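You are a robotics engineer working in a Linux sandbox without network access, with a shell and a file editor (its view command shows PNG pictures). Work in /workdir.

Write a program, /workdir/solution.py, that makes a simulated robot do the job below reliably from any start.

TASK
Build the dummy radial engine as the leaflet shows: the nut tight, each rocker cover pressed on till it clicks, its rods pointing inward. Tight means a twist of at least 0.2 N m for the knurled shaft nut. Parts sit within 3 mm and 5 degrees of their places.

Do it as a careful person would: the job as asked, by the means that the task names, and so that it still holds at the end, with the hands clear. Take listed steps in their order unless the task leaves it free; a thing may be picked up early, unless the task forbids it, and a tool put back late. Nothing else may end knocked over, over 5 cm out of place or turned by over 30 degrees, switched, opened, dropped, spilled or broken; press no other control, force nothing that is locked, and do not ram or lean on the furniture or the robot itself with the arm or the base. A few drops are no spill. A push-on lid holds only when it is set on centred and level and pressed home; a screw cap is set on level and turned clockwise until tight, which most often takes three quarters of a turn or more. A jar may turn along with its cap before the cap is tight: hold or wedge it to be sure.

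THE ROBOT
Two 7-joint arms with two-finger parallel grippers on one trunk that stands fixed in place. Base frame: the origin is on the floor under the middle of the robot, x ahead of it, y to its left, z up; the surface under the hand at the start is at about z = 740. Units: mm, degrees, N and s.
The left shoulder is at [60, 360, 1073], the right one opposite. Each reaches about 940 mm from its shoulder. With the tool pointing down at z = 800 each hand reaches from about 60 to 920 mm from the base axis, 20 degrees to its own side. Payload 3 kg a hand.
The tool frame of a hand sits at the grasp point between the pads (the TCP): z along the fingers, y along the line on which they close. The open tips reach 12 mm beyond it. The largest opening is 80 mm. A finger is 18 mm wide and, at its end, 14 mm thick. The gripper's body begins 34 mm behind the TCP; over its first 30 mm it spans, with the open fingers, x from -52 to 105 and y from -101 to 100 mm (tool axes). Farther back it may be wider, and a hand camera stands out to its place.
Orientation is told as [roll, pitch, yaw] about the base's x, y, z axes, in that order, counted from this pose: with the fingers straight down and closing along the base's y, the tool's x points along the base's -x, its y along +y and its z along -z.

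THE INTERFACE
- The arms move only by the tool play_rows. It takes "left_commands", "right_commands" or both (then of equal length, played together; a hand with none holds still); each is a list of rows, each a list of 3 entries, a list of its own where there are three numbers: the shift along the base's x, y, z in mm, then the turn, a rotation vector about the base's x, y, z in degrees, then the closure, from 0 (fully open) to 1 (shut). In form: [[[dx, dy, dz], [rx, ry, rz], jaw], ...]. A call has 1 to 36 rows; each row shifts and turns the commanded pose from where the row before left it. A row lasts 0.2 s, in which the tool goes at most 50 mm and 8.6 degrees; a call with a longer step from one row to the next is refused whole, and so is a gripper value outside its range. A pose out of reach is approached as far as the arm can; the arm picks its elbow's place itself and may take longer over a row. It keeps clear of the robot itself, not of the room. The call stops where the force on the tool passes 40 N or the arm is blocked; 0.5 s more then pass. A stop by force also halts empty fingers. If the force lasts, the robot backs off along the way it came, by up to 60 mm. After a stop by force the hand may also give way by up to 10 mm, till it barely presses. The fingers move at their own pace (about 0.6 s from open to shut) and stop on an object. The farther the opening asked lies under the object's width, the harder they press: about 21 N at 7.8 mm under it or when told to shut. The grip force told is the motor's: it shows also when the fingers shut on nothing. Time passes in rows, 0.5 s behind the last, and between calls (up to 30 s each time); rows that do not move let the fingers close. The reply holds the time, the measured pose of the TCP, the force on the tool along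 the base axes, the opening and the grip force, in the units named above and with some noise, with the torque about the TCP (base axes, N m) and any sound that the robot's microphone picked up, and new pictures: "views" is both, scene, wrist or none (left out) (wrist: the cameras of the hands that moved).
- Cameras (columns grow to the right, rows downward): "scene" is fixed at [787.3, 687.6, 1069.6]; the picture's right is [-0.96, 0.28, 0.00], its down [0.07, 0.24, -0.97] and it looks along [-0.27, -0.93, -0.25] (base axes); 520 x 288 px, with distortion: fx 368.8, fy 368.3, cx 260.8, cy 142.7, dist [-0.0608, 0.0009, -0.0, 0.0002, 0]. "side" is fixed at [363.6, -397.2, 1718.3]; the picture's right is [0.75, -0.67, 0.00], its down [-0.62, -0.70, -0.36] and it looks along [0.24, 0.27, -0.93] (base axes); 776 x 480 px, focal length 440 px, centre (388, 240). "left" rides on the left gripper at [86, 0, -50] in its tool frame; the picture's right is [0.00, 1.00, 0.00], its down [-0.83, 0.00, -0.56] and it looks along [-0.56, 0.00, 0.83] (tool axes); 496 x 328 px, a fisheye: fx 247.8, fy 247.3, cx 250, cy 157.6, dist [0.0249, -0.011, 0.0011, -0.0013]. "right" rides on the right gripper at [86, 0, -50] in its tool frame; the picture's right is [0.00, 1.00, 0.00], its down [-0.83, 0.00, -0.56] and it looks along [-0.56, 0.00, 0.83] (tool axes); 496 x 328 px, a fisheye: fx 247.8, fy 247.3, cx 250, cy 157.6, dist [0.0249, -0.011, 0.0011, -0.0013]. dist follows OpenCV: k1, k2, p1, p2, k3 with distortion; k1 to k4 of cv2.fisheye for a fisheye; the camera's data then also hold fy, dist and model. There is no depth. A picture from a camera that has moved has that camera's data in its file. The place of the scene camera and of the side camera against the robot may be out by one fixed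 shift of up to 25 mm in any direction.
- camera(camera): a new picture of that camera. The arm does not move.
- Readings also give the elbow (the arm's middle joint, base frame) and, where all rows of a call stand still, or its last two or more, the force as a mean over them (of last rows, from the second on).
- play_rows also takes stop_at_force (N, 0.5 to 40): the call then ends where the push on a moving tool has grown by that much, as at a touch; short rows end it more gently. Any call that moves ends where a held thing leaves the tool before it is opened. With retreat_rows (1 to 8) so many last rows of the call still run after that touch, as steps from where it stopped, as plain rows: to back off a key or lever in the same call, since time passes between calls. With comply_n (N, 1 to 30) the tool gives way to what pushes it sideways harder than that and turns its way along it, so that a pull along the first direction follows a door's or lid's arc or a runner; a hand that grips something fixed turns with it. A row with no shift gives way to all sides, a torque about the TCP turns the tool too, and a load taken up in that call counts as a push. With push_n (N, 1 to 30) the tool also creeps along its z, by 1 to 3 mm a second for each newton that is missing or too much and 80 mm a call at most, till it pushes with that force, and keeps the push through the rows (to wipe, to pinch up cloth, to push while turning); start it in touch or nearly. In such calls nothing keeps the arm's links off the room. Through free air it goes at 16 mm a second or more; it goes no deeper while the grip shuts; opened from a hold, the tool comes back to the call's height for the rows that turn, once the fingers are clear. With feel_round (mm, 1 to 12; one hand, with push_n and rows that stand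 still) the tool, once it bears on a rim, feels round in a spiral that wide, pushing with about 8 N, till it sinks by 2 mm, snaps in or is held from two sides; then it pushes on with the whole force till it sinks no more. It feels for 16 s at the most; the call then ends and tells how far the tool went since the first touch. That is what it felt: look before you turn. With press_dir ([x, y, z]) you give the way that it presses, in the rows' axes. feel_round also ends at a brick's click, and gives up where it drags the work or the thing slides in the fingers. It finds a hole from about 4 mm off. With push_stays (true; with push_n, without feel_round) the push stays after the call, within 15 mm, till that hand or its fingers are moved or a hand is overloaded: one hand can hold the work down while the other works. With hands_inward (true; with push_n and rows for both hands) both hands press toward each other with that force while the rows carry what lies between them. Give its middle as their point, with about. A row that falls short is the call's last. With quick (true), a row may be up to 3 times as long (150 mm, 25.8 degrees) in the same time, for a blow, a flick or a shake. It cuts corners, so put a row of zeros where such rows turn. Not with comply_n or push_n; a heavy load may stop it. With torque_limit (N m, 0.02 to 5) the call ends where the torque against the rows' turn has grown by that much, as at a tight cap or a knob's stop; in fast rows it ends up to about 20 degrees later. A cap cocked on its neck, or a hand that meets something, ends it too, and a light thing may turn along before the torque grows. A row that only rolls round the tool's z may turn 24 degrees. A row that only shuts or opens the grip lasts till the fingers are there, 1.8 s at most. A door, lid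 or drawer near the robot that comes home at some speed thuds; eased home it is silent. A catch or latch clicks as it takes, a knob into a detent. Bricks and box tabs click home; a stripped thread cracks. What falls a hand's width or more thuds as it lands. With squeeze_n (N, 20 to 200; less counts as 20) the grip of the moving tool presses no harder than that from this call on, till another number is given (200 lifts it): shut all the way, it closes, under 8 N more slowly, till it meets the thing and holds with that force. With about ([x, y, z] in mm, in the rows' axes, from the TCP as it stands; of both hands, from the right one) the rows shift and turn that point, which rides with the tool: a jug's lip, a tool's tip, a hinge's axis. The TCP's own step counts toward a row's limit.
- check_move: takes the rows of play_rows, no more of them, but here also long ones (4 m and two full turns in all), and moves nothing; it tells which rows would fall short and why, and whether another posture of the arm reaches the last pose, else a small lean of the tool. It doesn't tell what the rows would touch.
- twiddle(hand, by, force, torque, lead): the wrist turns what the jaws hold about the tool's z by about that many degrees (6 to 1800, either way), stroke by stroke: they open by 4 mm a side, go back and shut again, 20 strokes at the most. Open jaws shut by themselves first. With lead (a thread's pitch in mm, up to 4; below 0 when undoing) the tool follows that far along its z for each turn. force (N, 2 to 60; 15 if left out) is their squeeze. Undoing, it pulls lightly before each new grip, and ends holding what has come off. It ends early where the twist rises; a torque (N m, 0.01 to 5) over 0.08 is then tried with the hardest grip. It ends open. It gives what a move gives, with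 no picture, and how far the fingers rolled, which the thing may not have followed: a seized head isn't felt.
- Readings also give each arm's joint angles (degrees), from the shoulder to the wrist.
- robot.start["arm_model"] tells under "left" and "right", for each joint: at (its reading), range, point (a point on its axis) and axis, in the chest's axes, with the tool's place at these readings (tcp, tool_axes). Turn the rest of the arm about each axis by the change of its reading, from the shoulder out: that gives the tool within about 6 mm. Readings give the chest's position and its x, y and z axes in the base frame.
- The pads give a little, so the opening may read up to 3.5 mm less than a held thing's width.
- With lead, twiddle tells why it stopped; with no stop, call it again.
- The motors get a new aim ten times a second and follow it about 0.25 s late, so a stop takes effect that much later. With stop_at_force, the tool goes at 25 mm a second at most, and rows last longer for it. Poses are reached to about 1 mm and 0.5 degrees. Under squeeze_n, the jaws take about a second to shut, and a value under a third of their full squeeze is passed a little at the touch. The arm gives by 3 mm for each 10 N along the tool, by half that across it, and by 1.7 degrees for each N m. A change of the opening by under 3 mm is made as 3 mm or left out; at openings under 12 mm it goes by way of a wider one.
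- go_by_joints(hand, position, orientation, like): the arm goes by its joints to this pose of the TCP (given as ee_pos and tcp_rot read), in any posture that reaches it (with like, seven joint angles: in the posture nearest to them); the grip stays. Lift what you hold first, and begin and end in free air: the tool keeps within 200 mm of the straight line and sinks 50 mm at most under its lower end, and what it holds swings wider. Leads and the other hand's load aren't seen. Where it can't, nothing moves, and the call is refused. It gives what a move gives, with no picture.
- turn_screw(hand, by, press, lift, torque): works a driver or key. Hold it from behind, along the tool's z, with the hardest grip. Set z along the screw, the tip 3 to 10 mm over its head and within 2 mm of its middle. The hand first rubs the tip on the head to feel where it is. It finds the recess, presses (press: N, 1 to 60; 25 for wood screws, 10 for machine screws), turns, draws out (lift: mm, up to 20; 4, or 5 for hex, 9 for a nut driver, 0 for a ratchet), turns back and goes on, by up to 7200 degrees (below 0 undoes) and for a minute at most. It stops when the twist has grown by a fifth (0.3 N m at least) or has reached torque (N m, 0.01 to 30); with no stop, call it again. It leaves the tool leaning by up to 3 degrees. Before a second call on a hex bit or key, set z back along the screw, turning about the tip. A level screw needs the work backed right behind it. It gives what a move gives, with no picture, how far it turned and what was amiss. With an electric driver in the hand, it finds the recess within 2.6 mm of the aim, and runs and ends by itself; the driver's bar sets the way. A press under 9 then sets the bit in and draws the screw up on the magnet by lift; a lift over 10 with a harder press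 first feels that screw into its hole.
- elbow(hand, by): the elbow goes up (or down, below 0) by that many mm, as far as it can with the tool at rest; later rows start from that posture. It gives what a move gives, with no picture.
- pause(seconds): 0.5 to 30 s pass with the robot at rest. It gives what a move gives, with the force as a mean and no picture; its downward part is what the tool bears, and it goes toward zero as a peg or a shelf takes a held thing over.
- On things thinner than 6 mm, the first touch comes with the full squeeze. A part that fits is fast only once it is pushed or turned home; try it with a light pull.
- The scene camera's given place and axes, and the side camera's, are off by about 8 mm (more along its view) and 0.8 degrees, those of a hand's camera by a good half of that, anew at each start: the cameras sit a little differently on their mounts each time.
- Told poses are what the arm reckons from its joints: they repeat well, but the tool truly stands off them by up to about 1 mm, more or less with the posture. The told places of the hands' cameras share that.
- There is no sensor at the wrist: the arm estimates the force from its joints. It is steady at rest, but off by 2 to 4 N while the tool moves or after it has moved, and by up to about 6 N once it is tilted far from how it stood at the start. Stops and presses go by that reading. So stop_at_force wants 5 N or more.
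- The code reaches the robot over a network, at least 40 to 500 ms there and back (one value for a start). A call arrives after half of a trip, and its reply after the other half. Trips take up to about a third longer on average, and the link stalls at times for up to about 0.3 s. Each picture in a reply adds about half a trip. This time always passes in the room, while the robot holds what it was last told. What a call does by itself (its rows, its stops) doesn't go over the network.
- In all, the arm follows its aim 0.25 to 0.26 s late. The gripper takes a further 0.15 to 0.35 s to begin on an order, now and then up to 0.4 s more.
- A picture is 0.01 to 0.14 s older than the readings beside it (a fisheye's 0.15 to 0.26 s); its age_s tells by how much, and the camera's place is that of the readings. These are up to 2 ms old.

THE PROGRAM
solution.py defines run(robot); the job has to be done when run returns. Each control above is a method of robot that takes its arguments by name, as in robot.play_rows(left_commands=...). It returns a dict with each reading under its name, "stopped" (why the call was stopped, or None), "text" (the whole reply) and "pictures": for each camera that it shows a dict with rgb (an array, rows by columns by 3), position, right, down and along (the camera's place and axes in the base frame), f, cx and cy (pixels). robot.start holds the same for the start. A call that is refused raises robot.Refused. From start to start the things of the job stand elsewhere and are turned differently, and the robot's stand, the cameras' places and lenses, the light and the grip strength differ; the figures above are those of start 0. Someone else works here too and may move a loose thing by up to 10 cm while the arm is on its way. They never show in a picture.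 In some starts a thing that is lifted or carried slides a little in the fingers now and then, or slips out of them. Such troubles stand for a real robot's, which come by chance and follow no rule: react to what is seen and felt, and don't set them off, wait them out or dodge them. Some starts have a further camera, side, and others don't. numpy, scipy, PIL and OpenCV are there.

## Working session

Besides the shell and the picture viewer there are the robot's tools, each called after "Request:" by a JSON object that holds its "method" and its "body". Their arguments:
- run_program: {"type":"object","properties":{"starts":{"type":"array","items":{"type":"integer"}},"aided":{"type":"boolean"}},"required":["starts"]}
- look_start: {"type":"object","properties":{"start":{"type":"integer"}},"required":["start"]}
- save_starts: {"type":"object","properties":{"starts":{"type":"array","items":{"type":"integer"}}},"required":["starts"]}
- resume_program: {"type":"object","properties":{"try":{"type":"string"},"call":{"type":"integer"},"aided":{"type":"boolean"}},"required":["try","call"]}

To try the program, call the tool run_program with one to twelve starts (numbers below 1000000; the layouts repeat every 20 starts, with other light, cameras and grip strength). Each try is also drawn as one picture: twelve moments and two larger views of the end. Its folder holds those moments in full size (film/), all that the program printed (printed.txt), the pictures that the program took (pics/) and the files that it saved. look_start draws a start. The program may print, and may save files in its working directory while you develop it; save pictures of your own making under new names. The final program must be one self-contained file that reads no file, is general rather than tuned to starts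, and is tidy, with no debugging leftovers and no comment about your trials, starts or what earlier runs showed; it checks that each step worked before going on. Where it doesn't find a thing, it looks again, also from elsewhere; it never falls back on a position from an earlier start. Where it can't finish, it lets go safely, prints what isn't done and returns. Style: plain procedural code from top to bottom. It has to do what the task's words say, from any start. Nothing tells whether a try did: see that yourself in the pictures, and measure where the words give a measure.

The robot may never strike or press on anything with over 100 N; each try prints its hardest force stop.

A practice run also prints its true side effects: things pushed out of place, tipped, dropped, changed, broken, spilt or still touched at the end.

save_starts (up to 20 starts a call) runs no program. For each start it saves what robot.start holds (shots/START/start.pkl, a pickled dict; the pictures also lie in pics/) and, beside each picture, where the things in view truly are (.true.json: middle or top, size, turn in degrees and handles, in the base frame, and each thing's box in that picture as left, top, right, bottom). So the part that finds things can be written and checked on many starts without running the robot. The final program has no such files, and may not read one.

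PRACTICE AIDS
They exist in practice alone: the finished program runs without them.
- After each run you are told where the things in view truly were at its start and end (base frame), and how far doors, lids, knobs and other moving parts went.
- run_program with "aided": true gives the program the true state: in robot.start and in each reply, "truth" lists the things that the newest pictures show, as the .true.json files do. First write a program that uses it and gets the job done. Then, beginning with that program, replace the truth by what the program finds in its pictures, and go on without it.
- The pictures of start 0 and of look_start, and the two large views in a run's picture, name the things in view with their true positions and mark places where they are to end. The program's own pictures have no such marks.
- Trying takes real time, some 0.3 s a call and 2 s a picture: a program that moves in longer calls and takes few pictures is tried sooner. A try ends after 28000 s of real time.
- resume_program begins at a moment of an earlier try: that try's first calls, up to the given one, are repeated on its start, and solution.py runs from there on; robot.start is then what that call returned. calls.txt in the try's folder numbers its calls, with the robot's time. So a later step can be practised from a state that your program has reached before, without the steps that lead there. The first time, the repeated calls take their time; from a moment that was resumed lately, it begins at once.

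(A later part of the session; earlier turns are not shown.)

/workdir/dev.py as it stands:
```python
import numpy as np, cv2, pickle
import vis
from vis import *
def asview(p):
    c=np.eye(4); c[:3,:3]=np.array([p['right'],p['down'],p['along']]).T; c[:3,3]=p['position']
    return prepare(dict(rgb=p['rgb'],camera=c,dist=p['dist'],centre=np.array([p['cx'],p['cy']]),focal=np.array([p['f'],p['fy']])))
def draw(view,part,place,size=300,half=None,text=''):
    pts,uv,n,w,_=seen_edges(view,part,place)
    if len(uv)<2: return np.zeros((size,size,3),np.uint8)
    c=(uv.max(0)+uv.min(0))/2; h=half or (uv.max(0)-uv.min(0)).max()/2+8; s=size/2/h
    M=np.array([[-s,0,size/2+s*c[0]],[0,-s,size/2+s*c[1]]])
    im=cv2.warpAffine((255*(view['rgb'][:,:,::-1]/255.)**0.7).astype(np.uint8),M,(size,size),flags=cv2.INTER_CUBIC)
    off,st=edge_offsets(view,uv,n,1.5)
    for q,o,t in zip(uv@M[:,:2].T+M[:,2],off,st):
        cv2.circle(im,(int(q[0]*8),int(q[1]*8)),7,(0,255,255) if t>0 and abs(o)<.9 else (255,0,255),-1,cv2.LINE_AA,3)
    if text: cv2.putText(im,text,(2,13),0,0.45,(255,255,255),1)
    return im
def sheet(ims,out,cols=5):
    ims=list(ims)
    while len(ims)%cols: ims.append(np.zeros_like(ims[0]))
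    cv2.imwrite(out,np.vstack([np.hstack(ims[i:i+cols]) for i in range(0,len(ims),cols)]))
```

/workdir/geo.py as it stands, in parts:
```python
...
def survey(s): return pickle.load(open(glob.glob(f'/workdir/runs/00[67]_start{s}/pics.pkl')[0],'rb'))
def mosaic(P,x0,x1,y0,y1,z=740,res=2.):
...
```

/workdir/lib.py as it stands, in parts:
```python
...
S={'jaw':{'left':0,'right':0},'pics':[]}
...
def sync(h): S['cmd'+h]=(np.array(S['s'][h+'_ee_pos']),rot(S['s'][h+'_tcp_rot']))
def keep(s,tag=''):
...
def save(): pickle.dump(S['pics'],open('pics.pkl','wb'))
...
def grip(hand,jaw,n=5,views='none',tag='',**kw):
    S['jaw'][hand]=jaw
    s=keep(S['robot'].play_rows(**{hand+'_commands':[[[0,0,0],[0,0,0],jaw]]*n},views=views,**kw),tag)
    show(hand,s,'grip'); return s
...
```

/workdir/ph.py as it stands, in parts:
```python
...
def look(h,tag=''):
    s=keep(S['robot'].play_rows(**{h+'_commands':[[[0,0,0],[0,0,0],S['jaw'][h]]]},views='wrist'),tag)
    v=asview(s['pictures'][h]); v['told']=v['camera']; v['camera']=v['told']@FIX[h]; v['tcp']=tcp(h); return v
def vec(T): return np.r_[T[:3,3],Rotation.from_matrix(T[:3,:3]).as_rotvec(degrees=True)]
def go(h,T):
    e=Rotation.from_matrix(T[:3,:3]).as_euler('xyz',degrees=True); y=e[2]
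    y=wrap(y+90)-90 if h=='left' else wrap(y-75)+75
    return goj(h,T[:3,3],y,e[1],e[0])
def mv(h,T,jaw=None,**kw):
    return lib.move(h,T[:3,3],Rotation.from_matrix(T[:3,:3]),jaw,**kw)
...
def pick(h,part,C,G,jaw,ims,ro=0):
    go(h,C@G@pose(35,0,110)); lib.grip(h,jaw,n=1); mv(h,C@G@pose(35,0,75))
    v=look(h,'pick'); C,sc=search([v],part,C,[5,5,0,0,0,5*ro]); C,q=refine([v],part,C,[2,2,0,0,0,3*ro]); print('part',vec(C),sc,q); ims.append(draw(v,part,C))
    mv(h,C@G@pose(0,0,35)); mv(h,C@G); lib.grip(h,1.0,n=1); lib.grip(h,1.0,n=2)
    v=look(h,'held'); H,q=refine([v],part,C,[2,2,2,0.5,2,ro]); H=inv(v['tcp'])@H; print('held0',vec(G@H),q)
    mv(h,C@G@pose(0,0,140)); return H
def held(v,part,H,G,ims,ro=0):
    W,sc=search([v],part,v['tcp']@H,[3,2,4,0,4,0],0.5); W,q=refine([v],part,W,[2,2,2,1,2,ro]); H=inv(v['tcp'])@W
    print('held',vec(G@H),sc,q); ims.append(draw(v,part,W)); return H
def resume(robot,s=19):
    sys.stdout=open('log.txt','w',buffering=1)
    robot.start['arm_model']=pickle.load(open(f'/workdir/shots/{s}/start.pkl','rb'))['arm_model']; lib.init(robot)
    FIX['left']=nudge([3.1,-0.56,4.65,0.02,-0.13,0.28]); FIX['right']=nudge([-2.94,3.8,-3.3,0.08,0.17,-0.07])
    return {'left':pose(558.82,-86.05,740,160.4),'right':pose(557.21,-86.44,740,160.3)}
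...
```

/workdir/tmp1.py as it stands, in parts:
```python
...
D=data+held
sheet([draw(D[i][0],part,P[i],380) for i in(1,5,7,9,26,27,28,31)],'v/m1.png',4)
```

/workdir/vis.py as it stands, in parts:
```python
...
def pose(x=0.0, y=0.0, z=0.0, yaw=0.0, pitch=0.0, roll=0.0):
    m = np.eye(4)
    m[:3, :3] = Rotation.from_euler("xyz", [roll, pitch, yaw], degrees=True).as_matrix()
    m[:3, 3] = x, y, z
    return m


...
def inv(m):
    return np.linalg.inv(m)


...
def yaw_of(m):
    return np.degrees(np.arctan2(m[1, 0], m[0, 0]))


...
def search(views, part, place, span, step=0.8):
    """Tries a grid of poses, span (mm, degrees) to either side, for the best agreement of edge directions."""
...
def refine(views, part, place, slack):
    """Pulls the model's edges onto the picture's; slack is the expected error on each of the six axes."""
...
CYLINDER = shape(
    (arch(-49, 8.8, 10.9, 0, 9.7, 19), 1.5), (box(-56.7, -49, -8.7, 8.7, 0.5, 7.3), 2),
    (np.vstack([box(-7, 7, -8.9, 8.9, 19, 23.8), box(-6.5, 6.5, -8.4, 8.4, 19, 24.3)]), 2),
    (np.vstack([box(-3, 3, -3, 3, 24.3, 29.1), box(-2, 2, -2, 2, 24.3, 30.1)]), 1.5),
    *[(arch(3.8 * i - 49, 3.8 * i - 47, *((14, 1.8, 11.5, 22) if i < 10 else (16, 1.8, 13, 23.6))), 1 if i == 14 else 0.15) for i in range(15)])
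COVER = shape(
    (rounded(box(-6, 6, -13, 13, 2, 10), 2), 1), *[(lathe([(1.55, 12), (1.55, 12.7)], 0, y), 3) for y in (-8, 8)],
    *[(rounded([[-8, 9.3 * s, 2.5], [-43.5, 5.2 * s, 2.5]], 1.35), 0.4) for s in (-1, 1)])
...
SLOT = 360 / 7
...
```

```bash
cd /workdir && cut -c1-170 runs/016_start19/log.txt
```

```text
r [557.2, -86.3, 834.5]-> [557.4, -85.9, 834.3] [-0.3, 0.3, 39.9] F [0.47, 0.86, 0.82] op 39.8 0.0  607.0
grip yaw 39.8 z 834.4 op 26.4 g 20.8 T 0.28 Fz 2.2 None
sq20 yaw 36.0 z 834.4 op 26.2 g 20.1 T 0.29 Fz 0.2 None
sq20 yaw 31.9 z 834.4 op 25.9 g 19.4 T -0.01 Fz -0.5 None
sq20 yaw 28.4 z 834.3 op 25.9 g 18.6 T 0.16 Fz 0.4 None
sq20 yaw 24.2 z 834.3 op 25.9 g 19.0 T 0.27 Fz 2.5 None
sq20 yaw 20.2 z 834.3 op 26.2 g 20.0 T 0.31 Fz -0.5 None
sq20 yaw 16.0 z 834.3 op 26.4 g 21.2 T 0.05 Fz -0.6 None
sq20 yaw 12.2 z 834.4 op 26.4 g 21.0 T 0.27 Fz 1.5 None
sq20 yaw 8.1 z 834.4 op 26.4 g 20.5 T -0.04 Fz 0.1 None
sq20 yaw 4.0 z 834.4 op 25.9 g 19.8 T 0.08 Fz -0.2 None
sq20 yaw 0.0 z 834.4 op 25.9 g 18.7 T 0.16 Fz -0.7 None
sq20 yaw -3.6 z 834.4 op 25.9 g 18.8 T 0.18 Fz 1.2 None
sq20 yaw -7.6 z 834.4 op 25.9 g 19.5 T 0.21 Fz -0.5 None
sq20 yaw -11.7 z 834.4 op 26.2 g 21.0 T 0.11 Fz -0.8 None
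sq20 yaw -16.1 z 834.5 op 26.4 g 20.7 T 0.14 Fz 1.1 None
sq20 yaw -20.1 z 834.5 op 26.4 g 20.7 T 0.29 Fz -0.2 None
sq20 yaw -23.8 z 834.5 op 26.2 g 20.3 T 0.06 Fz -0.8 None
sq20 yaw -27.9 z 834.5 op 25.9 g 19.4 T 0.01 Fz 1.2 None
sq20 yaw -31.7 z 834.5 op 25.9 g 18.6 T 0.11 Fz 0.2 None
sq20 yaw -35.8 z 834.5 op 25.9 g 19.3 T 0.33 Fz 1.3 None
sq20 yaw -39.6 z 834.5 op 26.2 g 20.4 T 0.08 Fz -0.9 None
open yaw -40.2 z 834.5 op 40.1 g 0.1 T -0.04 Fz -1.6 None
r [557.2, -86.3, 834.5]-> [557.3, -85.6, 834.6] [0.1, 0.1, 40.1] F [1.19, 1.35, 1.27] op 40.1 0.1  636.3
grip yaw 40.1 z 834.6 op 26.4 g 20.7 T -0.02 Fz 0.6 None
sq20 yaw 36.3 z 834.6 op 26.2 g 21.2 T 0.14 Fz 1.7 None
sq20 yaw 32.1 z 834.6 op 25.9 g 19.8 T 0.16 Fz 0.0 None
sq20 yaw 28.4 z 834.6 op 25.9 g 18.5 T 0.15 Fz -0.2 None
sq20 yaw 24.5 z 834.6 op 25.9 g 19.1 T 0.31 Fz 0.4 None
sq20 yaw 20.4 z 834.6 op 26.2 g 20.1 T 0.28 Fz -0.3 None
sq20 yaw 16.2 z 834.6 op 26.4 g 20.5 T 0.21 Fz 1.3 None
sq20 yaw 12.4 z 834.6 op 26.4 g 21.1 T 0.11 Fz -0.2 None
sq20 yaw 8.2 z 834.7 op 26.4 g 20.6 T 0.04 Fz -0.1 None
sq20 yaw 4.1 z 834.7 op 26.2 g 19.7 T 0.07 Fz -1.0 None
sq20 yaw 0.0 z 834.7 op 25.9 g 19.5 T 0.15 Fz 1.6 None
sq20 yaw -3.5 z 834.7 op 25.9 g 19.6 T 0.35 Fz 0.3 None
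sq20 yaw -7.5 z 834.7 op 25.9 g 19.1 T 0.37 Fz -0.4 None
sq20 yaw -11.6 z 834.7 op 26.2 g 19.8 T 0.24 Fz 0.5 None
sq20 yaw -15.6 z 834.8 op 26.4 g 20.6 T 0.33 Fz 1.4 None
sq20 yaw -19.8 z 834.8 op 26.4 g 20.8 T 0.09 Fz 0.8 None
sq20 yaw -23.7 z 834.8 op 26.4 g 20.5 T 0.14 Fz -1.5 None
sq20 yaw -27.7 z 834.8 op 26.2 g 19.7 T 0.20 Fz -0.2 None
sq20 yaw -32.0 z 834.8 op 25.9 g 18.2 T 0.00 Fz 1.5 None
sq20 yaw -35.4 z 834.9 op 25.9 g 19.1 T 0.08 Fz 0.7 None
sq20 yaw -39.5 z 834.9 op 25.9 g 19.4 T 0.10 Fz 0.0 None
open yaw -40.1 z 834.8 op 40.1 g 0.1 T -0.07 Fz -0.4 None
r [557.2, -86.3, 850.0]-> [557.9, -86.0, 849.7] [-0.3, -0.1, 40.2] F [0.82, 0.46, 0.03] op 40.1 0.1  665.4
tips yaw 40.1 z 849.7 op 13.9 g 0.0 T 0.05 Fz -0.2 None
push yaw 40.3 z 846.0 op 14.2 g 0.0 T 0.29 Fz 31.0 None
clock: 670.6
left_ee_pos: [399.2, 329.9, 1000.5]
left_tcp_rot: [0.2, 0.0, -0.2]
left_force: [-0.5, -0.3, -1.0]
left_mean force: [-0.74, -0.21, -1.23]
left_wrist_torque: [0.09, -0.07, 0.04]
left_opening: 62.2
left_grasp_force: 0.2
left_joint angles: [5.0, -31.8, 0.1, 160.9, -0.2, 51.0, 5.1]
left_elbo
op14 yaw 30.2 z 846.1 op 13.9 g 0.0 T 0.23 Fz 26.8 None
op14 yaw 20.6 z 846.0 op 13.9 g 0.1 T 0.39 Fz 29.3 None
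op14 yaw 10.6 z 845.9 op 14.4 g 1.3 T 0.28 Fz 28.6 None
op14 yaw 0.3 z 846.1 op 14.4 g 1.2 T 0.28 Fz 29.3 None
op14 yaw -9.6 z 846.0 op 14.2 g 0.3 T 0.26 Fz 29.6 None
op14 yaw -19.8 z 846.0 op 14.6 g 2.3 T 0.41 Fz 30.8 None
op14 yaw -29.6 z 846.0 op 14.6 g 2.3 T 0.24 Fz 30.8 None
op14 yaw -39.7 z 846.0 op 14.6 g 2.8 T 0.39 Fz 31.1 None
r [565.1, -89.9, 854.0]-> [563.4, -89.1, 846.1] [-0.2, -0.4, -39.6] F [0.0, 0.5, 1.6] op 13.9 0.4 stopped in row 2 (right hand): the force on the tool passed its limit at
  SYNC clock: 681.9
up yaw -39.6 z 846.1 op 13.9 g 0.4 T 0.10 Fz 1.6 stopped in row 2 (right hand): the force on the tool passed its limit at 40 N (the readings are from after the stop); the
r [557.2, -86.3, 850.0]-> [558.0, -85.8, 849.8] [0.3, -0.1, 39.9] F [0.19, -0.08, 0.96] op 39.8 0.1  685.1
tips yaw 39.9 z 849.8 op 20.9 g 0.1 T 0.13 Fz 0.8 None
push yaw 39.9 z 845.9 op 21.1 g 0.5 T 0.35 Fz 29.9 None
clock: 689.7
left_ee_pos: [399.3, 330.2, 1000.4]
left_tcp_rot: [0.2, 0.0, -0.2]
left_force: [-1.3, 0.5, -0.5]
left_mean force: [-1.23, 0.54, -0.55]
left_wrist_torque: [0.02, -0.21, -0.11]
left_opening: 62.2
left_grasp_force: 0.1
left_joint angles: [5.0, -31.8, 0.1, 160.9, -0.2, 51.0, 5.1]
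left_elbow
op21 yaw 30.2 z 845.9 op 20.9 g 0.0 T 0.08 Fz 29.8 None
op21 yaw 20.0 z 846.0 op 20.9 g 0.1 T 0.02 Fz 30.0 None
op21 yaw 10.3 z 845.8 op 20.9 g 0.3 T 0.05 Fz 28.6 None
op21 yaw 0.0 z 845.8 op 20.9 g 0.1 T 0.22 Fz 31.3 None
op21 yaw -9.8 z 845.9 op 21.4 g 1.5 T 0.21 Fz 28.2 None
op21 yaw -20.1 z 845.8 op 21.4 g 1.7 T 0.05 Fz 30.9 None
op21 yaw -29.9 z 845.9 op 21.1 g 1.4 T 0.09 Fz 30.0 None
op21 yaw -39.9 z 845.6 op 21.1 g 2.0 T 0.23 Fz 29.3 None
r [565.3, -89.8, 853.6]-> [565.2, -89.6, 846.0] [0.0, -0.4, -39.8] F [1.2, 1.3, 0.7] op 20.9 0.0 stopped in row 2 (right hand): the force on the tool passed its limit at 
  SYNC clock: 700.9
up yaw -39.8 z 846.0 op 20.9 g 0.0 T 0.06 Fz 0.7 stopped in row 2 (right hand): the force on the tool passed its limit at 40 N (the readings are from after the stop); the
r [557.2, -86.3, 850.0]-> [557.3, -86.2, 849.4] [-0.1, -0.2, 39.9] F [0.35, -0.12, 0.13] op 39.8 0.0  704.2
r [557.2, -86.3, 834.5]-> [557.6, -86.4, 834.4] [-0.1, -0.2, 39.9] F [0.56, 1.9, -0.62] op 39.8 0.1  705.6
grip yaw 39.9 z 834.5 op 26.2 g 34.5 T 0.18 Fz -0.1 None
sq200 yaw 36.5 z 834.6 op 26.2 g 35.3 T 0.24 Fz 0.2 None
sq200 yaw 31.8 z 834.6 op 25.9 g 35.0 T 0.20 Fz 1.1 None
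sq200 yaw 28.1 z 834.6 op 25.7 g 34.9 T -0.03 Fz -0.2 None
sq200 yaw 24.4 z 834.6 op 25.4 g 34.9 T 0.17 Fz 0.5 None
sq200 yaw 20.6 z 834.6 op 25.7 g 34.7 T 0.32 Fz 0.9 None
sq200 yaw 16.6 z 834.6 op 25.7 g 35.0 T 0.38 Fz 1.5 None
sq200 yaw 12.4 z 834.6 op 25.9 g 35.0 T 0.46 Fz 2.1 None
sq200 yaw 8.6 z 834.6 op 26.2 g 34.9 T 0.16 Fz 0.6 None
sq200 yaw 4.2 z 834.6 op 26.2 g 34.7 T 0.46 Fz 1.1 None
sq200 yaw 0.2 z 834.6 op 25.9 g 35.0 T -0.02 Fz -0.5 None
sq200 yaw -3.9 z 834.7 op 25.7 g 35.0 T 0.07 Fz 1.2 None
sq200 yaw -7.7 z 834.7 op 25.4 g 35.2 T 0.27 Fz 2.0 None
sq200 yaw -11.2 z 834.7 op 25.7 g 34.9 T 0.59 Fz -0.5 None
sq200 yaw -15.2 z 834.7 op 25.9 g 34.9 T 0.35 Fz 0.6 None
sq200 yaw -19.5 z 834.7 op 25.9 g 35.4 T 0.22 Fz 1.1 None
sq200 yaw -23.5 z 834.7 op 26.2 g 35.2 T 0.18 Fz 1.2 None
sq200 yaw -27.7 z 834.7 op 26.2 g 34.9 T 0.24 Fz -0.4 None
sq200 yaw -31.8 z 834.8 op 25.9 g 34.9 T -0.01 Fz 0.8 None
sq200 yaw -35.8 z 834.8 op 25.7 g 34.9 T 0.10 Fz 0.3 None
sq200 yaw -39.3 z 834.8 op 25.4 g 35.0 T 0.21 Fz 0.8 None
open yaw -39.9 z 834.8 op 40.6 g 0.1 T -0.01 Fz 0.8 None
```

```bash
cd /workdir
cat > solution.py <<'EOF'
import sys; sys.path.insert(0,'/workdir')
from ph import *
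def run(robot):
    P=resume(robot); h='right'; S['jaw'][h]=0.5; ims=[]
    plate=P[h]
    mv(h,pose(557.2,-86.3,900,-40),jaw=0.5)
    G=pose(0,0,13.5,180)
    Z=[0,0,0]
    def rows(r,t,**kw):
        s=keep(robot.play_rows(right_commands=r,**kw))
        print(t,s['right_ee_pos'],s['right_tcp_rot'],'op',s['right_opening'],'F',s['right_force'],s['right_wrist_torque'],s['stopped'],[l for l in s['text'].split('\n') if not l.startswith(('left_','right_','chest','clock','right j'))]); return s
    for (x,y,a),slot,sq in (((402,-205,-37),6.0,200),((458,-275,-32),108.9,20)):
        C=pose(x,y,740,a)@pose(18.5)
        H=pick(h,COVER,C,G,1-46/80,ims,1)
        lib.grip(h,1.0,n=3,squeeze_n=sq)
        k=round((slot-yaw_of(plate))/SLOT); cyl=plate@pose(yaw=k*SLOT)@pose(87,0,20); seat=cyl@pose(0,0,24.3)
        go(h,seat@G@pose(0,0,90)); mv(h,seat@G@pose(0,0,40)); v=look(h,'hover')
        H=held(v,COVER,H,G,ims,2)
        c2,sc=search([v],CYLINDER,cyl,[3,3,0,0,0,2],0.5); c2,q=refine([v],CYLINDER,c2,[2,2,0,0,0,1]); print('cyl',vec(inv(cyl)@c2),sc,q); ims.append(draw(v,CYLINDER,c2))
        seat=c2@pose(0,0,24.3)
        T=seat@inv(H); T=pose(*T[:3,3],yaw_of(T))
        mv(h,T@pose(0,0,10)); v=look(h,'near'); ims.append(draw(v,COVER,v['tcp']@H,half=90)); print('seat tcp',vec(T))
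        for i in range(16):
            s=rows([[[0,0,-1],Z,1.0]]+[[Z,Z,1.0]],f'{9-i}')
            if s['right_force'][2]>30 or s['stopped']: break
        lib.sync(h); v=look(h,'pushed'); ims.append(draw(v,COVER,seat,half=90))
        lib.grip(h,1-46/80,n=1); lib.sync(h); mv(h,T@pose(0,0,30)); v=look(h,'after')
        W,sc=search([v],COVER,seat,[2,2,7,0,4,2],0.7); W,q=refine([v],COVER,W,[1,1,2,1,2,2]); print('cover',vec(inv(seat)@W),sc,q); ims.append(draw(v,COVER,W))
        lib.grip(h,1.0,n=1,squeeze_n=200); mv(h,T@pose(0,0,20))
        for i in range(24):
            s=rows([[[0,0,-1],Z,1.0]]+[[Z,Z,1.0]],f'p{19-i}')
            if s['right_force'][2]>32 or s['stopped']: break
        rows([[[0,0,20],Z,1.0]]*2,'up'); lib.sync(h); lib.grip(h,0.4,n=1); mv(h,T@pose(0,0,30)); v=look(h,'after')
        W,sc=search([v],COVER,seat,[2,2,7,0,4,2],0.7); W,q=refine([v],COVER,W,[1,1,2,1,2,2]); print('cover',vec(inv(seat)@W),sc,q); ims.append(draw(v,COVER,W))
        mv(h,T@pose(0,0,120))
    sheet(ims,'fit.png',4); lib.save()
EOF
```

```text
(no output)
```

Request:
{"method": "resume_program", "body": {"try": "013_start19", "call": 281}}

```text
start 19: the program ran to its end; ended at 799 s after 135 calls; force stops 0; side effects: none; picture: runs/017_start19/film.png
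truly, at the start (base frame, mm): engine backplate middle [557.0, -86.0, 787.0], turned -84.0 degrees; finned cylinder middle [372.0, 25.0, 755.0], turned 4.0 degrees; finned cylinder middle [467.0, 69.0, 755.0], turned -19.0 degrees; finned cylinder middle [392.0, 135.0, 755.0], turned -4.0 degrees; finned cylinder middle [513.0, 131.0, 755.0], turned 7.0 degrees; finned cylinder middle [401.0, 197.0, 755.0], turned 8.0 degrees; finned cylinder middle [508.0, 237.0, 755.0], turned 27.0 degrees; finned cylinder middle [477.0, 307.0, 755.0], turned 1.0 degrees; crankcase front middle [635.0, 107.0, 754.0], turned 33.0 degrees; ignition ring middle [374.0, -94.0, 744.0], turned -55.0 degrees; gear housing middle [620.0, 266.0, 752.0], turned -169.0 degrees; rocker cover middle [402.0, -205.0, 746.0], turned -37.0 degrees; rocker cover middle [547.0, -237.0, 746.0], turned 5.0 degrees; rocker cover middle [361.0, -286.0, 746.0], turned 10.0 degrees; rocker cover middle [458.0, -275.0, 746.0], turned -32.0 degrees; rocker cover middle [412.0, -344.0, 746.0], turned 8.0 degrees
truly, at the end (base frame, mm): engine backplate middle [557.0, -86.0, 787.0], turned -84.0 degrees; finned cylinder middle [591.0, -33.0, 775.0], turned 58.0 degrees; finned cylinder middle [537.0, -27.0, 775.0], turned 109.0 degrees; finned cylinder middle [620.0, -80.0, 775.0], turned 6.0 degrees; finned cylinder middle [513.0, 131.0, 755.0], turned 7.0 degrees; finned cylinder middle [401.0, 197.0, 755.0], turned 8.0 degrees; finned cylinder middle [508.0, 237.0, 755.0], turned 27.0 degrees; finned cylinder middle [477.0, 307.0, 755.0], turned 1.0 degrees; crankcase front middle [558.0, -87.0, 782.0], turned 33.0 degrees; ignition ring middle [558.0, -87.0, 786.0], turned -55.0 degrees; gear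 housing middle [558.0, -87.0, 808.0], turned -169.0 degrees; rocker cover middle [626.0, -79.0, 790.0], turned 6.0 degrees; rocker cover middle [547.0, -237.0, 746.0], turned 5.0 degrees; rocker cover middle [361.0, -286.0, 746.0], turned 10.0 degrees; rocker cover middle [536.0, -21.0, 790.0], turned 109.0 degrees; rocker cover middle [412.0, -344.0, 746.0], turned 8.0 degrees
```

```bash
cd /workdir && cut -c1-200 runs/017_start19/log.txt | grep -v '^r '
```

```text
part [ 416.79 -216.03  740.      0.      0.    -36.94] 0.8450318511364802 0.9053910770749914
held0 [-0.31 -0.63  0.14 -0.47  0.21 -0.09] 0.9243951798292955
held [-0.13 -0.34 -0.05 -0.46  0.51 -0.39] 0.7319465286819012 0.9500006809026259
cyl [-0.3  -0.32  0.    0.    0.    0.55] 0.4793697482576924 0.8416141438078567
seat tcp [ 643.44  -77.45  797.85   -0.     -0.   -173.04]
9 [643.7, -77.2, 807.0] [0.1, 0.1, -173.0] op 29.0 F [1.4, 2.5, 2.0] [-0.54, 0.33, 0.12] None ['stops so far: 1, the hardest at 40 N']
8 [643.6, -77.2, 805.9] [0.1, 0.1, -173.0] op 29.0 F [1.7, 2.1, 0.7] [-0.44, 0.17, 0.1] None ['stops so far: 1, the hardest at 40 N']
7 [643.5, -76.9, 804.9] [0.1, 0.1, -173.0] op 29.0 F [0.9, 1.4, 0.9] [-0.29, 0.24, 0.21] None ['stops so far: 1, the hardest at 40 N']
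6 [643.4, -77.1, 803.8] [0.1, 0.1, -173.0] op 29.0 F [1.0, 0.1, 2.3] [-0.13, 0.37, 0.07] None ['stops so far: 1, the hardest at 40 N']
5 [643.7, -76.9, 802.9] [0.1, 0.1, -173.0] op 29.0 F [0.0, -0.6, 0.0] [0.03, 0.2, 0.16] None ['stops so far: 1, the hardest at 40 N']
4 [643.6, -77.0, 802.0] [0.1, 0.1, -173.0] op 29.0 F [0.8, -0.2, 0.8] [-0.11, 0.06, 0.12] None ['stops so far: 1, the hardest at 40 N']
3 [643.6, -77.0, 801.9] [0.1, 0.1, -173.0] op 29.0 F [0.6, -0.6, 2.9] [-0.06, 0.05, 0.19] None ['stops so far: 1, the hardest at 40 N']
2 [643.6, -77.0, 801.8] [0.1, 0.1, -173.0] op 29.0 F [-0.3, -1.0, 5.7] [-0.07, 0.06, 0.18] None ['stops so far: 1, the hardest at 40 N']
1 [643.5, -76.9, 801.7] [0.1, 0.1, -173.0] op 29.0 F [-1.4, -1.2, 7.9] [-0.08, 0.08, 0.17] None ['stops so far: 1, the hardest at 40 N']
0 [643.6, -76.9, 801.6] [0.1, 0.1, -173.0] op 29.0 F [-2.1, -1.8, 10.2] [-0.09, 0.11, 0.19] None ['stops so far: 1, the hardest at 40 N']
-1 [643.6, -76.8, 801.6] [0.1, 0.1, -173.0] op 29.0 F [-0.3, -1.4, 6.1] [-0.09, 0.04, 0.19] None ['stops so far: 1, the hardest at 40 N']
-2 [643.7, -76.7, 801.5] [0.1, 0.2, -173.0] op 29.0 F [-3.2, -2.4, 11.7] [-0.1, 0.06, 0.16] None ['stops so far: 1, the hardest at 40 N']
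-3 [643.5, -77.1, 797.2] [0.0, 0.1, -173.0] op 29.0 F [-1.7, -0.7, 6.7] [-0.06, 0.27, 0.29] None ['heard: snap', 'stops so far: 1, the hardest at 40 N']
-4 [643.5, -77.0, 797.2] [0.0, 0.1, -173.0] op 29.0 F [0.0, -1.0, 4.6] [-0.09, 0.23, 0.31] None ['stops so far: 1, the hardest at 40 N']
-5 [643.6, -77.0, 797.2] [0.0, 0.2, -173.0] op 29.0 F [-2.8, -1.7, 9.7] [-0.07, 0.3, 0.3] None ['stops so far: 1, the hardest at 40 N']
-6 [643.7, -76.9, 797.2] [0.0, 0.2, -173.0] op 29.0 F [-3.6, -2.1, 11.4] [-0.08, 0.31, 0.32] None ['stops so far: 1, the hardest at 40 N']
  SYNC clock: 659.2
cover [ 0.05  0.64 -0.82 -0.22 -0.32  0.36] 0.8079125873568289 0.9092111936589875
p19 [643.5, -77.7, 816.7] [0.0, 0.1, -173.0] op 0.0 F [0.4, 0.4, 1.8] [-0.11, 0.04, 0.15] None ['stops so far: 1, the hardest at 40 N']
p18 [643.4, -77.8, 815.9] [0.0, 0.1, -173.0] op 0.0 F [1.3, -0.4, 1.9] [0.03, 0.12, 0.28] None ['stops so far: 1, the hardest at 40 N']
p17 [643.5, -77.8, 814.8] [0.0, 0.1, -173.0] op 0.0 F [0.0, 0.1, 0.5] [-0.18, -0.05, 0.25] None ['stops so far: 1, the hardest at 40 N']
p16 [643.5, -77.9, 813.9] [0.0, 0.1, -173.0] op 0.0 F [0.6, -0.8, -0.2] [-0.11, 0.22, 0.36] None ['stops so far: 1, the hardest at 40 N']
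p15 [643.4, -77.8, 812.6] [0.0, 0.1, -173.0] op 0.0 F [0.8, -0.3, 0.8] [-0.15, 0.24, 0.31] None ['stops so far: 1, the hardest at 40 N']
p14 [643.3, -77.9, 812.0] [0.0, 0.1, -173.0] op 0.0 F [0.0, 1.1, 0.8] [-0.27, 0.26, 0.15] None ['stops so far: 1, the hardest at 40 N']
p13 [643.5, -77.8, 811.0] [0.0, 0.1, -173.0] op 0.0 F [-0.8, 1.0, 0.3] [-0.21, 0.04, 0.29] None ['stops so far: 1, the hardest at 40 N']
p12 [643.5, -77.8, 810.0] [0.0, 0.1, -173.0] op 0.0 F [0.9, 2.0, 1.7] [-0.28, 0.28, 0.21] None ['stops so far: 1, the hardest at 40 N']
p11 [643.4, -77.8, 808.9] [0.0, 0.1, -173.0] op 0.0 F [0.2, 2.3, 1.4] [-0.44, 0.09, 0.12] None ['stops so far: 1, the hardest at 40 N']
p10 [643.2, -77.8, 808.2] [0.0, 0.1, -173.0] op 0.0 F [2.2, 1.0, -0.1] [-0.2, 0.38, 0.17] None ['stops so far: 1, the hardest at 40 N']
p9 [643.2, -77.8, 808.2] [0.0, 0.1, -173.0] op 0.0 F [1.8, 0.8, 1.9] [-0.22, 0.39, 0.16] None ['stops so far: 1, the hardest at 40 N']
p8 [643.3, -77.8, 808.1] [0.0, 0.1, -173.0] op 0.0 F [1.1, 0.4, 3.8] [-0.22, 0.41, 0.16] None ['stops so far: 1, the hardest at 40 N']
p7 [643.3, -77.7, 808.1] [0.0, 0.1, -173.0] op 0.0 F [1.5, 0.0, 3.7] [-0.24, 0.39, 0.16] None ['stops so far: 1, the hardest at 40 N']
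p6 [643.4, -77.7, 808.1] [0.0, 0.1, -173.0] op 0.0 F [-0.8, -0.5, 8.5] [-0.24, 0.44, 0.17] None ['stops so far: 1, the hardest at 40 N']
p5 [643.4, -77.6, 808.1] [0.0, 0.2, -173.0] op 0.0 F [-1.4, -0.8, 9.9] [-0.24, 0.44, 0.19] None ['stops so far: 1, the hardest at 40 N']
p4 [643.5, -77.5, 808.0] [0.1, 0.2, -173.0] op 0.0 F [-2.3, -1.3, 11.9] [-0.26, 0.46, 0.18] None ['stops so far: 1, the hardest at 40 N']
p3 [643.5, -77.5, 808.0] [0.0, 0.1, -173.0] op 0.0 F [-3.1, -1.9, 14.0] [-0.26, 0.49, 0.19] None ['stops so far: 1, the hardest at 40 N']
p2 [643.6, -77.5, 808.0] [0.0, 0.1, -173.0] op 0.0 F [-3.8, -2.2, 15.7] [-0.27, 0.52, 0.18] None ['stops so far: 1, the hardest at 40 N']
p1 [643.6, -77.4, 808.0] [0.0, 0.1, -172.9] op 0.0 F [-4.8, -2.6, 17.9] [-0.29, 0.55, 0.2] None ['stops so far: 1, the hardest at 40 N']
p0 [644.0, -77.4, 807.9] [0.0, 0.1, -172.9] op 0.0 F [-4.4, -2.7, 18.5] [-0.27, 0.56, 0.22] None ['stops so far: 1, the hardest at 40 N']
p-1 [643.9, -77.5, 808.0] [0.0, 0.2, -172.9] op 0.0 F [-3.9, -1.7, 20.1] [-0.27, 0.54, 0.21] None ['stops so far: 1, the hardest at 40 N']
p-2 [644.2, -77.3, 807.8] [0.0, 0.2, -172.9] op 0.0 F [-5.7, -4.5, 27.5] [-0.36, 0.51, 0.17] None ['stops so far: 1, the hardest at 40 N']
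p-3 [644.4, -77.2, 807.7] [0.0, 0.2, -172.8] op 0.0 F [-4.7, -2.2, 25.5] [-0.33, 0.49, 0.18] None ['stops so far: 1, the hardest at 40 N']
p-4 [645.2, -77.0, 807.5] [0.0, 0.3, -172.9] op 0.0 F [-2.5, -4.1, 26.6] [-0.3, 0.51, 0.25] None ['stops so far: 1, the hardest at 40 N']
up [643.0, -77.9, 833.2] [0.1, 0.1, -173.0] op 0.0 F [0.6, -0.4, -0.8] [0.15, 0.13, -0.08] None ['stops so far: 1, the hardest at 40 N']
cover [-0.02  0.84 -1.1  -0.03  2.13 -0.01] 0.8132892025219434 0.899021810920547
part [ 473.49 -284.84  740.      0.      0.    -31.44] 0.8370183093761406 0.9689879775501575
held0 [ 0.22 -0.68 -0.44 -0.25  0.36  0.18] 0.90825639144068
held [ 0.25  0.02 -0.07 -0.    0.81 -0.07] 0.7868859806775611 0.9307706898398787
cyl [-0.26  0.32  0.    0.    0.    0.59] 0.5518175724984 0.7924484091697157
seat tcp [529.02  -4.87 797.87   0.     0.   -70.47]
9 [529.0, -4.9, 807.0] [0.2, -0.1, -70.4] op 29.3 F [0.7, 0.4, 0.3] [-0.38, 0.26, 0.0] None ['stops so far: 1, the hardest at 40 N']
8 [529.1, -4.7, 806.3] [0.2, -0.1, -70.4] op 29.3 F [1.6, 0.2, 0.2] [-0.14, 0.28, 0.08] None ['stops so far: 1, the hardest at 40 N']
7 [529.2, -4.9, 805.1] [0.2, -0.1, -70.4] op 29.3 F [0.4, -0.5, 1.6] [-0.08, 0.22, 0.18] None ['stops so far: 1, the hardest at 40 N']
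6 [529.0, -4.9, 804.1] [0.2, -0.1, -70.4] op 29.3 F [0.4, -0.3, 1.2] [-0.14, 0.27, 0.26] None ['stops so far: 1, the hardest at 40 N']
5 [529.1, -4.9, 803.0] [0.2, -0.1, -70.4] op 29.3 F [0.5, -0.3, -0.2] [-0.09, 0.2, 0.28] None ['stops so far: 1, the hardest at 40 N']
4 [529.1, -4.7, 802.1] [0.2, -0.1, -70.4] op 29.3 F [1.5, 0.1, -0.9] [-0.13, 0.21, 0.07] None ['stops so far: 1, the hardest at 40 N']
3 [529.2, -4.8, 801.6] [0.2, -0.1, -70.4] op 29.3 F [1.3, 0.2, 0.0] [-0.13, 0.13, 0.22] None ['stops so far: 1, the hardest at 40 N']
2 [528.7, -5.1, 799.6] [0.2, -0.1, -70.4] op 29.3 F [0.7, -0.9, 0.8] [-0.15, 0.2, 0.04] None ['stops so far: 1, the hardest at 40 N']
1 [528.6, -5.1, 798.8] [0.2, -0.1, -70.4] op 29.3 F [1.1, 0.3, 0.3] [-0.36, 0.28, -0.12] None ['stops so far: 1, the hardest at 40 N']
0 [528.7, -5.0, 798.6] [0.2, -0.1, -70.4] op 29.3 F [1.9, 0.8, 1.4] [-0.41, 0.3, -0.03] None ['stops so far: 1, the hardest at 40 N']
-1 [528.8, -5.0, 798.5] [0.2, 0.0, -70.4] op 29.3 F [1.3, 0.1, 4.6] [-0.41, 0.31, -0.02] None ['stops so far: 1, the hardest at 40 N']
-2 [529.0, -4.9, 798.5] [0.2, 0.0, -70.4] op 29.3 F [0.7, -0.5, 6.6] [-0.42, 0.32, -0.04] None ['stops so far: 1, the hardest at 40 N']
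-3 [529.1, -4.9, 798.5] [0.2, 0.0, -70.4] op 29.3 F [0.9, -0.2, 6.7] [-0.42, 0.3, -0.02] None ['stops so far: 1, the hardest at 40 N']
-4 [529.3, -4.8, 798.3] [0.2, 0.0, -70.4] op 29.3 F [-0.4, -1.1, 8.9] [-0.44, 0.33, -0.02] None ['stops so far: 1, the hardest at 40 N']
-5 [529.4, -4.7, 798.2] [0.2, 0.0, -70.4] op 29.3 F [-0.8, -1.1, 10.2] [-0.44, 0.32, -0.02] None ['stops so far: 1, the hardest at 40 N']
-6 [529.4, -4.6, 798.2] [0.4, 0.0, -70.4] op 29.3 F [0.2, -0.3, 11.7] [-0.44, 0.33, -0.04] None ['stops so far: 1, the hardest at 40 N']
  SYNC clock: 757.0
cover [-0.26 -0.41  0.73 -0.5   1.75 -0.08] 0.8193096197057046 0.9051058864383555
p19 [528.6, -4.4, 817.5] [-0.3, 0.3, -70.4] op 0.0 F [1.0, -1.8, 0.0] [0.12, 0.12, 0.24] None ['stops so far: 1, the hardest at 40 N']
p18 [528.8, -4.3, 816.6] [-0.3, 0.3, -70.4] op 0.0 F [1.3, 0.7, -0.1] [0.04, 0.25, 0.21] None ['stops so far: 1, the hardest at 40 N']
p17 [528.7, -4.2, 815.8] [-0.3, 0.3, -70.4] op 0.0 F [2.4, 0.1, 1.6] [-0.03, 0.38, 0.12] None ['stops so far: 1, the hardest at 40 N']
p16 [528.6, -4.2, 814.7] [-0.3, 0.3, -70.4] op 0.0 F [2.4, 0.1, 1.4] [0.01, 0.4, 0.19] None ['stops so far: 1, the hardest at 40 N']
p15 [528.3, -4.6, 813.0] [-0.3, 0.3, -70.4] op 0.0 F [1.8, 0.4, 2.6] [-0.23, 0.31, 0.21] None ['stops so far: 1, the hardest at 40 N']
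p14 [528.2, -4.4, 812.1] [-0.3, 0.3, -70.4] op 0.0 F [0.7, 1.0, 2.4] [-0.31, 0.01, 0.29] None ['stops so far: 1, the hardest at 40 N']
p13 [529.0, -5.4, 811.1] [-0.3, 0.3, -70.4] op 0.0 F [2.0, 0.9, 2.2] [-0.16, 0.28, 0.25] None ['stops so far: 1, the hardest at 40 N']
p12 [528.9, -5.6, 810.2] [-0.3, 0.3, -70.4] op 0.0 F [0.0, 1.2, 2.2] [-0.4, 0.2, 0.41] None ['stops so far: 1, the hardest at 40 N']
p11 [528.7, -5.1, 809.3] [-0.3, 0.3, -70.4] op 0.0 F [-0.9, -0.2, 2.4] [-0.1, -0.06, 0.27] None ['stops so far: 1, the hardest at 40 N']
p10 [528.8, -5.1, 809.2] [-0.3, 0.3, -70.4] op 0.0 F [-1.2, -0.4, 4.3] [-0.1, -0.06, 0.28] None ['stops so far: 1, the hardest at 40 N']
p9 [528.9, -5.1, 809.2] [-0.3, 0.3, -70.4] op 0.0 F [-1.6, -0.8, 6.4] [-0.11, -0.06, 0.28] None ['stops so far: 1, the hardest at 40 N']
p8 [529.0, -4.9, 809.1] [-0.2, 0.2, -70.5] op 0.0 F [-1.5, -2.8, 8.7] [-0.15, -0.06, 0.27] None ['stops so far: 1, the hardest at 40 N']
p7 [529.1, -4.9, 809.0] [-0.2, 0.3, -70.5] op 0.0 F [-3.5, -2.1, 10.9] [-0.15, -0.03, 0.26] None ['stops so far: 1, the hardest at 40 N']
p6 [529.1, -4.8, 809.0] [-0.2, 0.2, -70.5] op 0.0 F [-3.8, -3.3, 12.9] [-0.16, -0.01, 0.26] None ['stops so far: 1, the hardest at 40 N']
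p5 [529.2, -4.8, 808.9] [-0.2, 0.2, -70.6] op 0.0 F [-5.1, -3.5, 16.4] [-0.17, 0.02, 0.27] None ['stops so far: 1, the hardest at 40 N']
p4 [529.2, -4.8, 808.9] [0.0, 0.3, -70.6] op 0.0 F [-3.8, -2.1, 15.6] [-0.13, 0.01, 0.27] None ['stops so far: 1, the hardest at 40 N']
p3 [529.4, -5.0, 808.2] [-0.2, 0.2, -70.6] op 0.0 F [-4.6, -3.7, 18.2] [-0.22, 0.26, 0.19] None ['heard: snap', 'stops so far: 1, the hardest at 40 N']
p2 [529.4, -4.9, 808.2] [-0.1, 0.1, -70.7] op 0.0 F [-4.4, -5.3, 20.4] [-0.25, 0.25, 0.19] None ['stops so far: 1, the hardest at 40 N']
p1 [529.5, -4.8, 808.2] [-0.1, 0.1, -70.7] op 0.0 F [-5.1, -5.7, 22.7] [-0.28, 0.27, 0.17] None ['stops so far: 1, the hardest at 40 N']
p0 [529.4, -4.8, 808.2] [0.0, 0.2, -70.7] op 0.0 F [-3.5, -4.4, 23.3] [-0.26, 0.25, 0.18] None ['stops so far: 1, the hardest at 40 N']
p-1 [529.5, -4.8, 808.2] [0.0, 0.2, -70.7] op 0.0 F [-5.6, -4.1, 26.3] [-0.27, 0.31, 0.14] None ['stops so far: 1, the hardest at 40 N']
p-2 [529.5, -4.8, 808.2] [0.0, 0.2, -70.7] op 0.0 F [-6.3, -4.5, 28.4] [-0.29, 0.31, 0.12] None ['stops so far: 1, the hardest at 40 N']
p-3 [529.6, -4.5, 808.0] [0.0, 0.1, -70.8] op 0.0 F [-5.6, -5.3, 29.5] [-0.32, 0.33, 0.14] None ['stops so far: 1, the hardest at 40 N']
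p-4 [529.5, -4.4, 807.8] [0.0, 0.2, -70.8] op 0.0 F [-7.6, -4.8, 31.8] [-0.3, 0.37, 0.09] None ['stops so far: 1, the hardest at 40 N']
up [528.8, -5.3, 834.2] [-0.2, 0.2, -70.5] op 0.0 F [1.7, 0.5, 1.8] [-0.08, 0.24, -0.01] None ['stops so far: 1, the hardest at 40 N']
cover [-0.14 -0.63 -0.89 -0.05  1.4  -0.03] 0.8490344229625523 0.9450328811549049
```

View /workdir/runs/017_start19/fit.png

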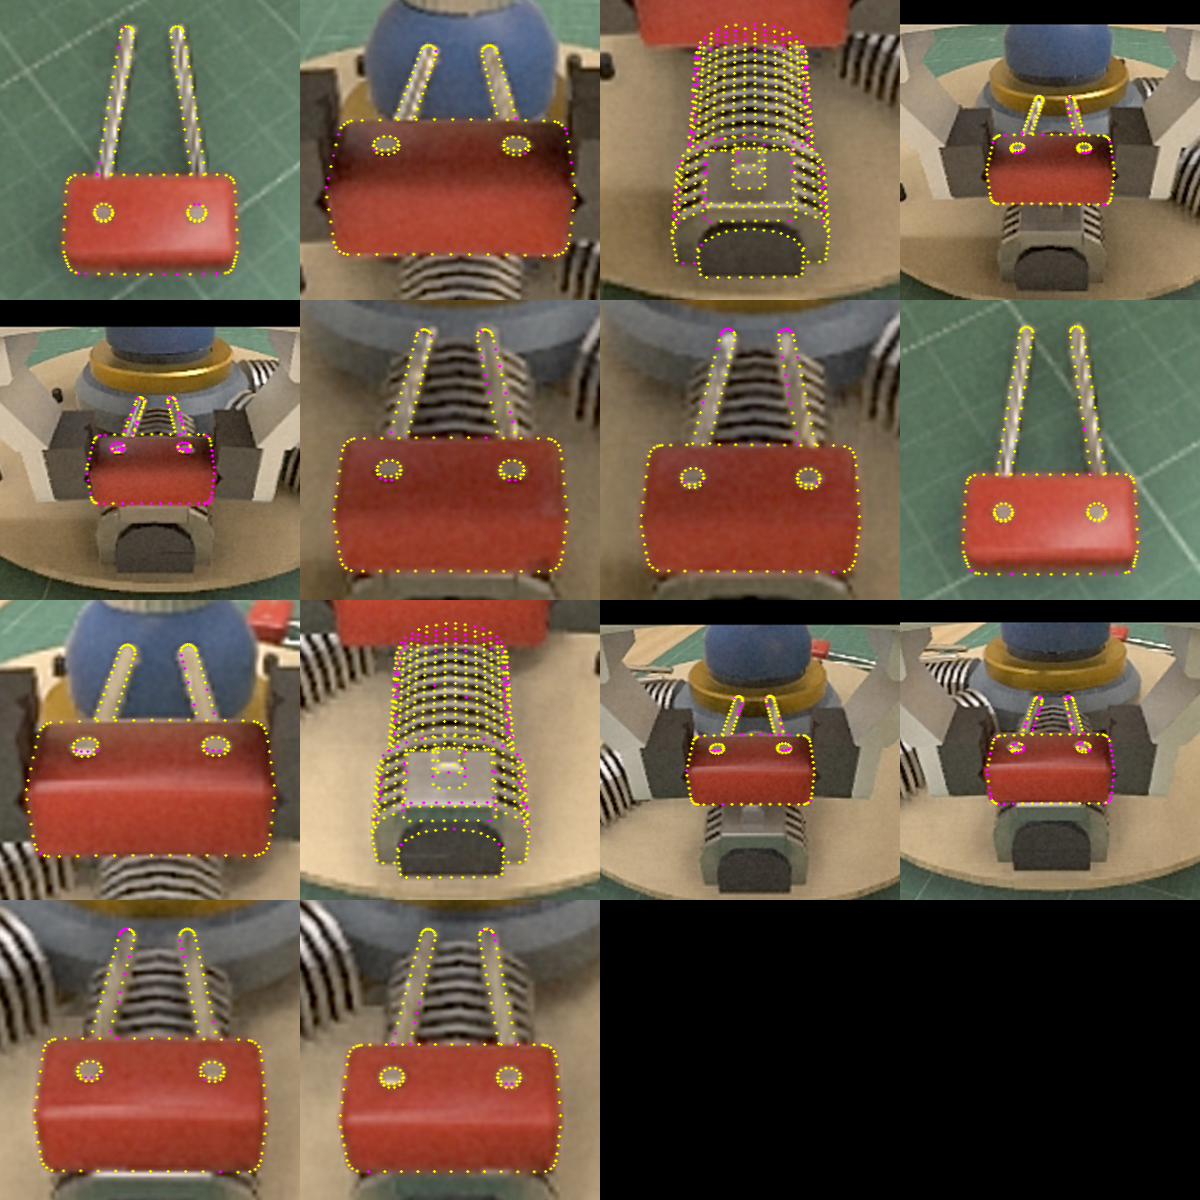

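```bash
cd /workdir
cat geo.py; sed -n 1,60p runs/006_start0/solution.py; ls v | head -80
```

```text
import numpy as np, cv2, json, pickle
def rays(cam, uv):
    uv=np.asarray(uv,float).reshape(-1,2)
    f=cam['f']; fy=cam.get('fy',f)
    x=(uv[:,0]-cam['cx'])/f; y=(uv[:,1]-cam['cy'])/fy
    m=cam.get('model')
    if m=='fisheye':
        k=cam['dist']; rd=np.hypot(x,y); th=rd.copy()
        for _ in range(8):
            t2=th*th
            th=rd/(1+t2*(k[0]+t2*(k[1]+t2*(k[2]+t2*k[3]))))
        s=np.sin(th)/np.maximum(rd,1e-9)
        d=np.stack([x*s,y*s,np.cos(th)],1)
    elif m=='radial':
        K=np.array([[f,0,cam['cx']],[0,fy,cam['cy']],[0,0,1]])
        p=cv2.undistortPoints(uv.reshape(-1,1,2),K,np.array(cam['dist'],float)).reshape(-1,2)
        d=np.c_[p,np.ones(len(p))]
    else:
        d=np.stack([x,y,np.ones_like(x)],1)
    R=np.array([cam['right'],cam['down'],cam['along']],float)
    d=d@R
    return d/np.linalg.norm(d,axis=1,keepdims=True)
def hit(cam,uv,z):
    d=rays(cam,uv); p=np.array(cam['position'],float)
    return p+d*((z-p[2])/d[:,2])[:,None]
def proj(cam,P):
    P=np.asarray(P,float); sh=P.shape[:-1]
    R=np.array([cam['right'],cam['down'],cam['along']],float)
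    c=(P.reshape(-1,3)-np.array(cam['position'],float))@R.T
    f=cam['f']; fy=cam.get('fy',f); m=cam.get('model')
    if m=='fisheye':
        r=np.hypot(c[:,0],c[:,1]); th=np.arctan2(r,c[:,2]); k=cam['dist']; t2=th*th
        s=th*(1+t2*(k[0]+t2*(k[1]+t2*(k[2]+t2*k[3]))))/np.maximum(r,1e-9)
        x=c[:,0]*s; y=c[:,1]*s
    else:
        x=c[:,0]/c[:,2]; y=c[:,1]/c[:,2]
        if m=='radial':
            k=cam['dist']; r2=x*x+y*y; g=1+k[0]*r2+k[1]*r2*r2
            x,y=x*g+2*k[2]*x*y+k[3]*(r2+2*x*x), y*g+k[2]*(r2+2*y*y)+2*k[3]*x*y
    return np.stack([cam['cx']+f*x,cam['cy']+fy*y],1).reshape(*sh,2)
def load(png):
    c=json.load(open(png[:-4]+'.json')); c['rgb']=cv2.imread(png)[:,:,::-1].copy(); return c
def ortho(cam,x0,x1,y0,y1,z,res=1.0):
    xs=np.arange(x1,x0,-res); ys=np.arange(y1,y0,-res)
    X,Y=np.meshgrid(xs,ys,indexing='ij')
    uv=proj(cam,np.stack([X,Y,np.full_like(X,z,dtype=float)],-1).astype(float)).astype(np.float32)
    return cv2.remap(cam['rgb'],uv[...,0],uv[...,1],cv2.INTER_CUBIC)
import glob
def survey(s): return pickle.load(open(glob.glob(f'/workdir/runs/00[67]_start{s}/pics.pkl')[0],'rb'))
def mosaic(P,x0,x1,y0,y1,z=740,res=2.):
    xs=np.arange(x1,x0,-res); ys=np.arange(y1,y0,-res)
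    X,Y=np.meshgrid(xs,ys,indexing='ij'); W=np.stack([X,Y,np.full_like(X,z,dtype=float)],-1).astype(float)
    best=np.full(X.shape,1e9); out=np.zeros(X.shape+(3,),np.uint8)
    for p in P:
        uv=proj(p,W).astype(np.float32)
        ok=(uv[...,0]>8)&(uv[...,0]<488)&(uv[...,1]>2)&((uv[...,1]<225)|((np.abs(uv[...,0]-250)<70)&(uv[...,1]<310)))
        d=np.where(ok,np.linalg.norm(W-p['position'],axis=-1),1e9)
        im=cv2.remap(p['rgb'],uv[...,0],uv[...,1],cv2.INTER_LINEAR)
        m=d<best; out[m]=im[m]; best[m]=d[m]
    return out
import sys; sys.path.insert(0,'/workdir')
from lib import *
def th(name):
    return [t for t in S['truth'] if t['name']==name]
def run(robot):
    init(robot); S['truth']=robot.start['truth']; keep(robot.start,'start')
    x,y,_=th('engine backplate')[0]['centre']
    s=goj('left',[430,250,1020],0,15); snap('left','first')
    goj('right',[430,-250,1020],0,15); snap('right','first')
    for dx,dy in[(-150,-90),(20,-90),(20,-250),(-150,-250)]:
        camj('right',[x+dx,y+dy,1000],0,20,'survey')
    goj('right',[400,-330,1020],0)
    for dx,dy in[(-150,130),(20,130),(20,310),(-150,310)]:
        camj('left',[x+dx,y+dy,1000],0,20,'survey')
    save()
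m1.png
m2.png
s0_left.png
s0_right.png
s0_scene.png
s0_side.png
sides0.png
sides1.png
```

```bash
cd /workdir && cat > t.py <<'EOF'
from geo import *
ims=[]
for s in (0,3,5,8,9,12,15,17):
    P=[p for p in survey(s) if p['tag']=='survey']
    m=mosaic(P,230,950,-680,480,res=2.3); cv2.putText(m,str(s),(5,20),0,0.7,(255,255,0),2); ims.append(m[:,:,::-1])
cv2.imwrite('v/m1.png',np.vstack([np.hstack(ims[i:i+2]) for i in range(0,8,2)]))
P=[p for p in survey(3) if p['tag'] in('survey','first')]
ims=[p['rgb'][::-1,::-1,::-1] for p in P if p['cam'] in('left','right')][:9]
cv2.imwrite('v/m2.png',np.vstack([np.hstack(ims[i:i+3]) for i in range(0,9,3)]))
EOF
python t.py
```

```text
(no output)
```

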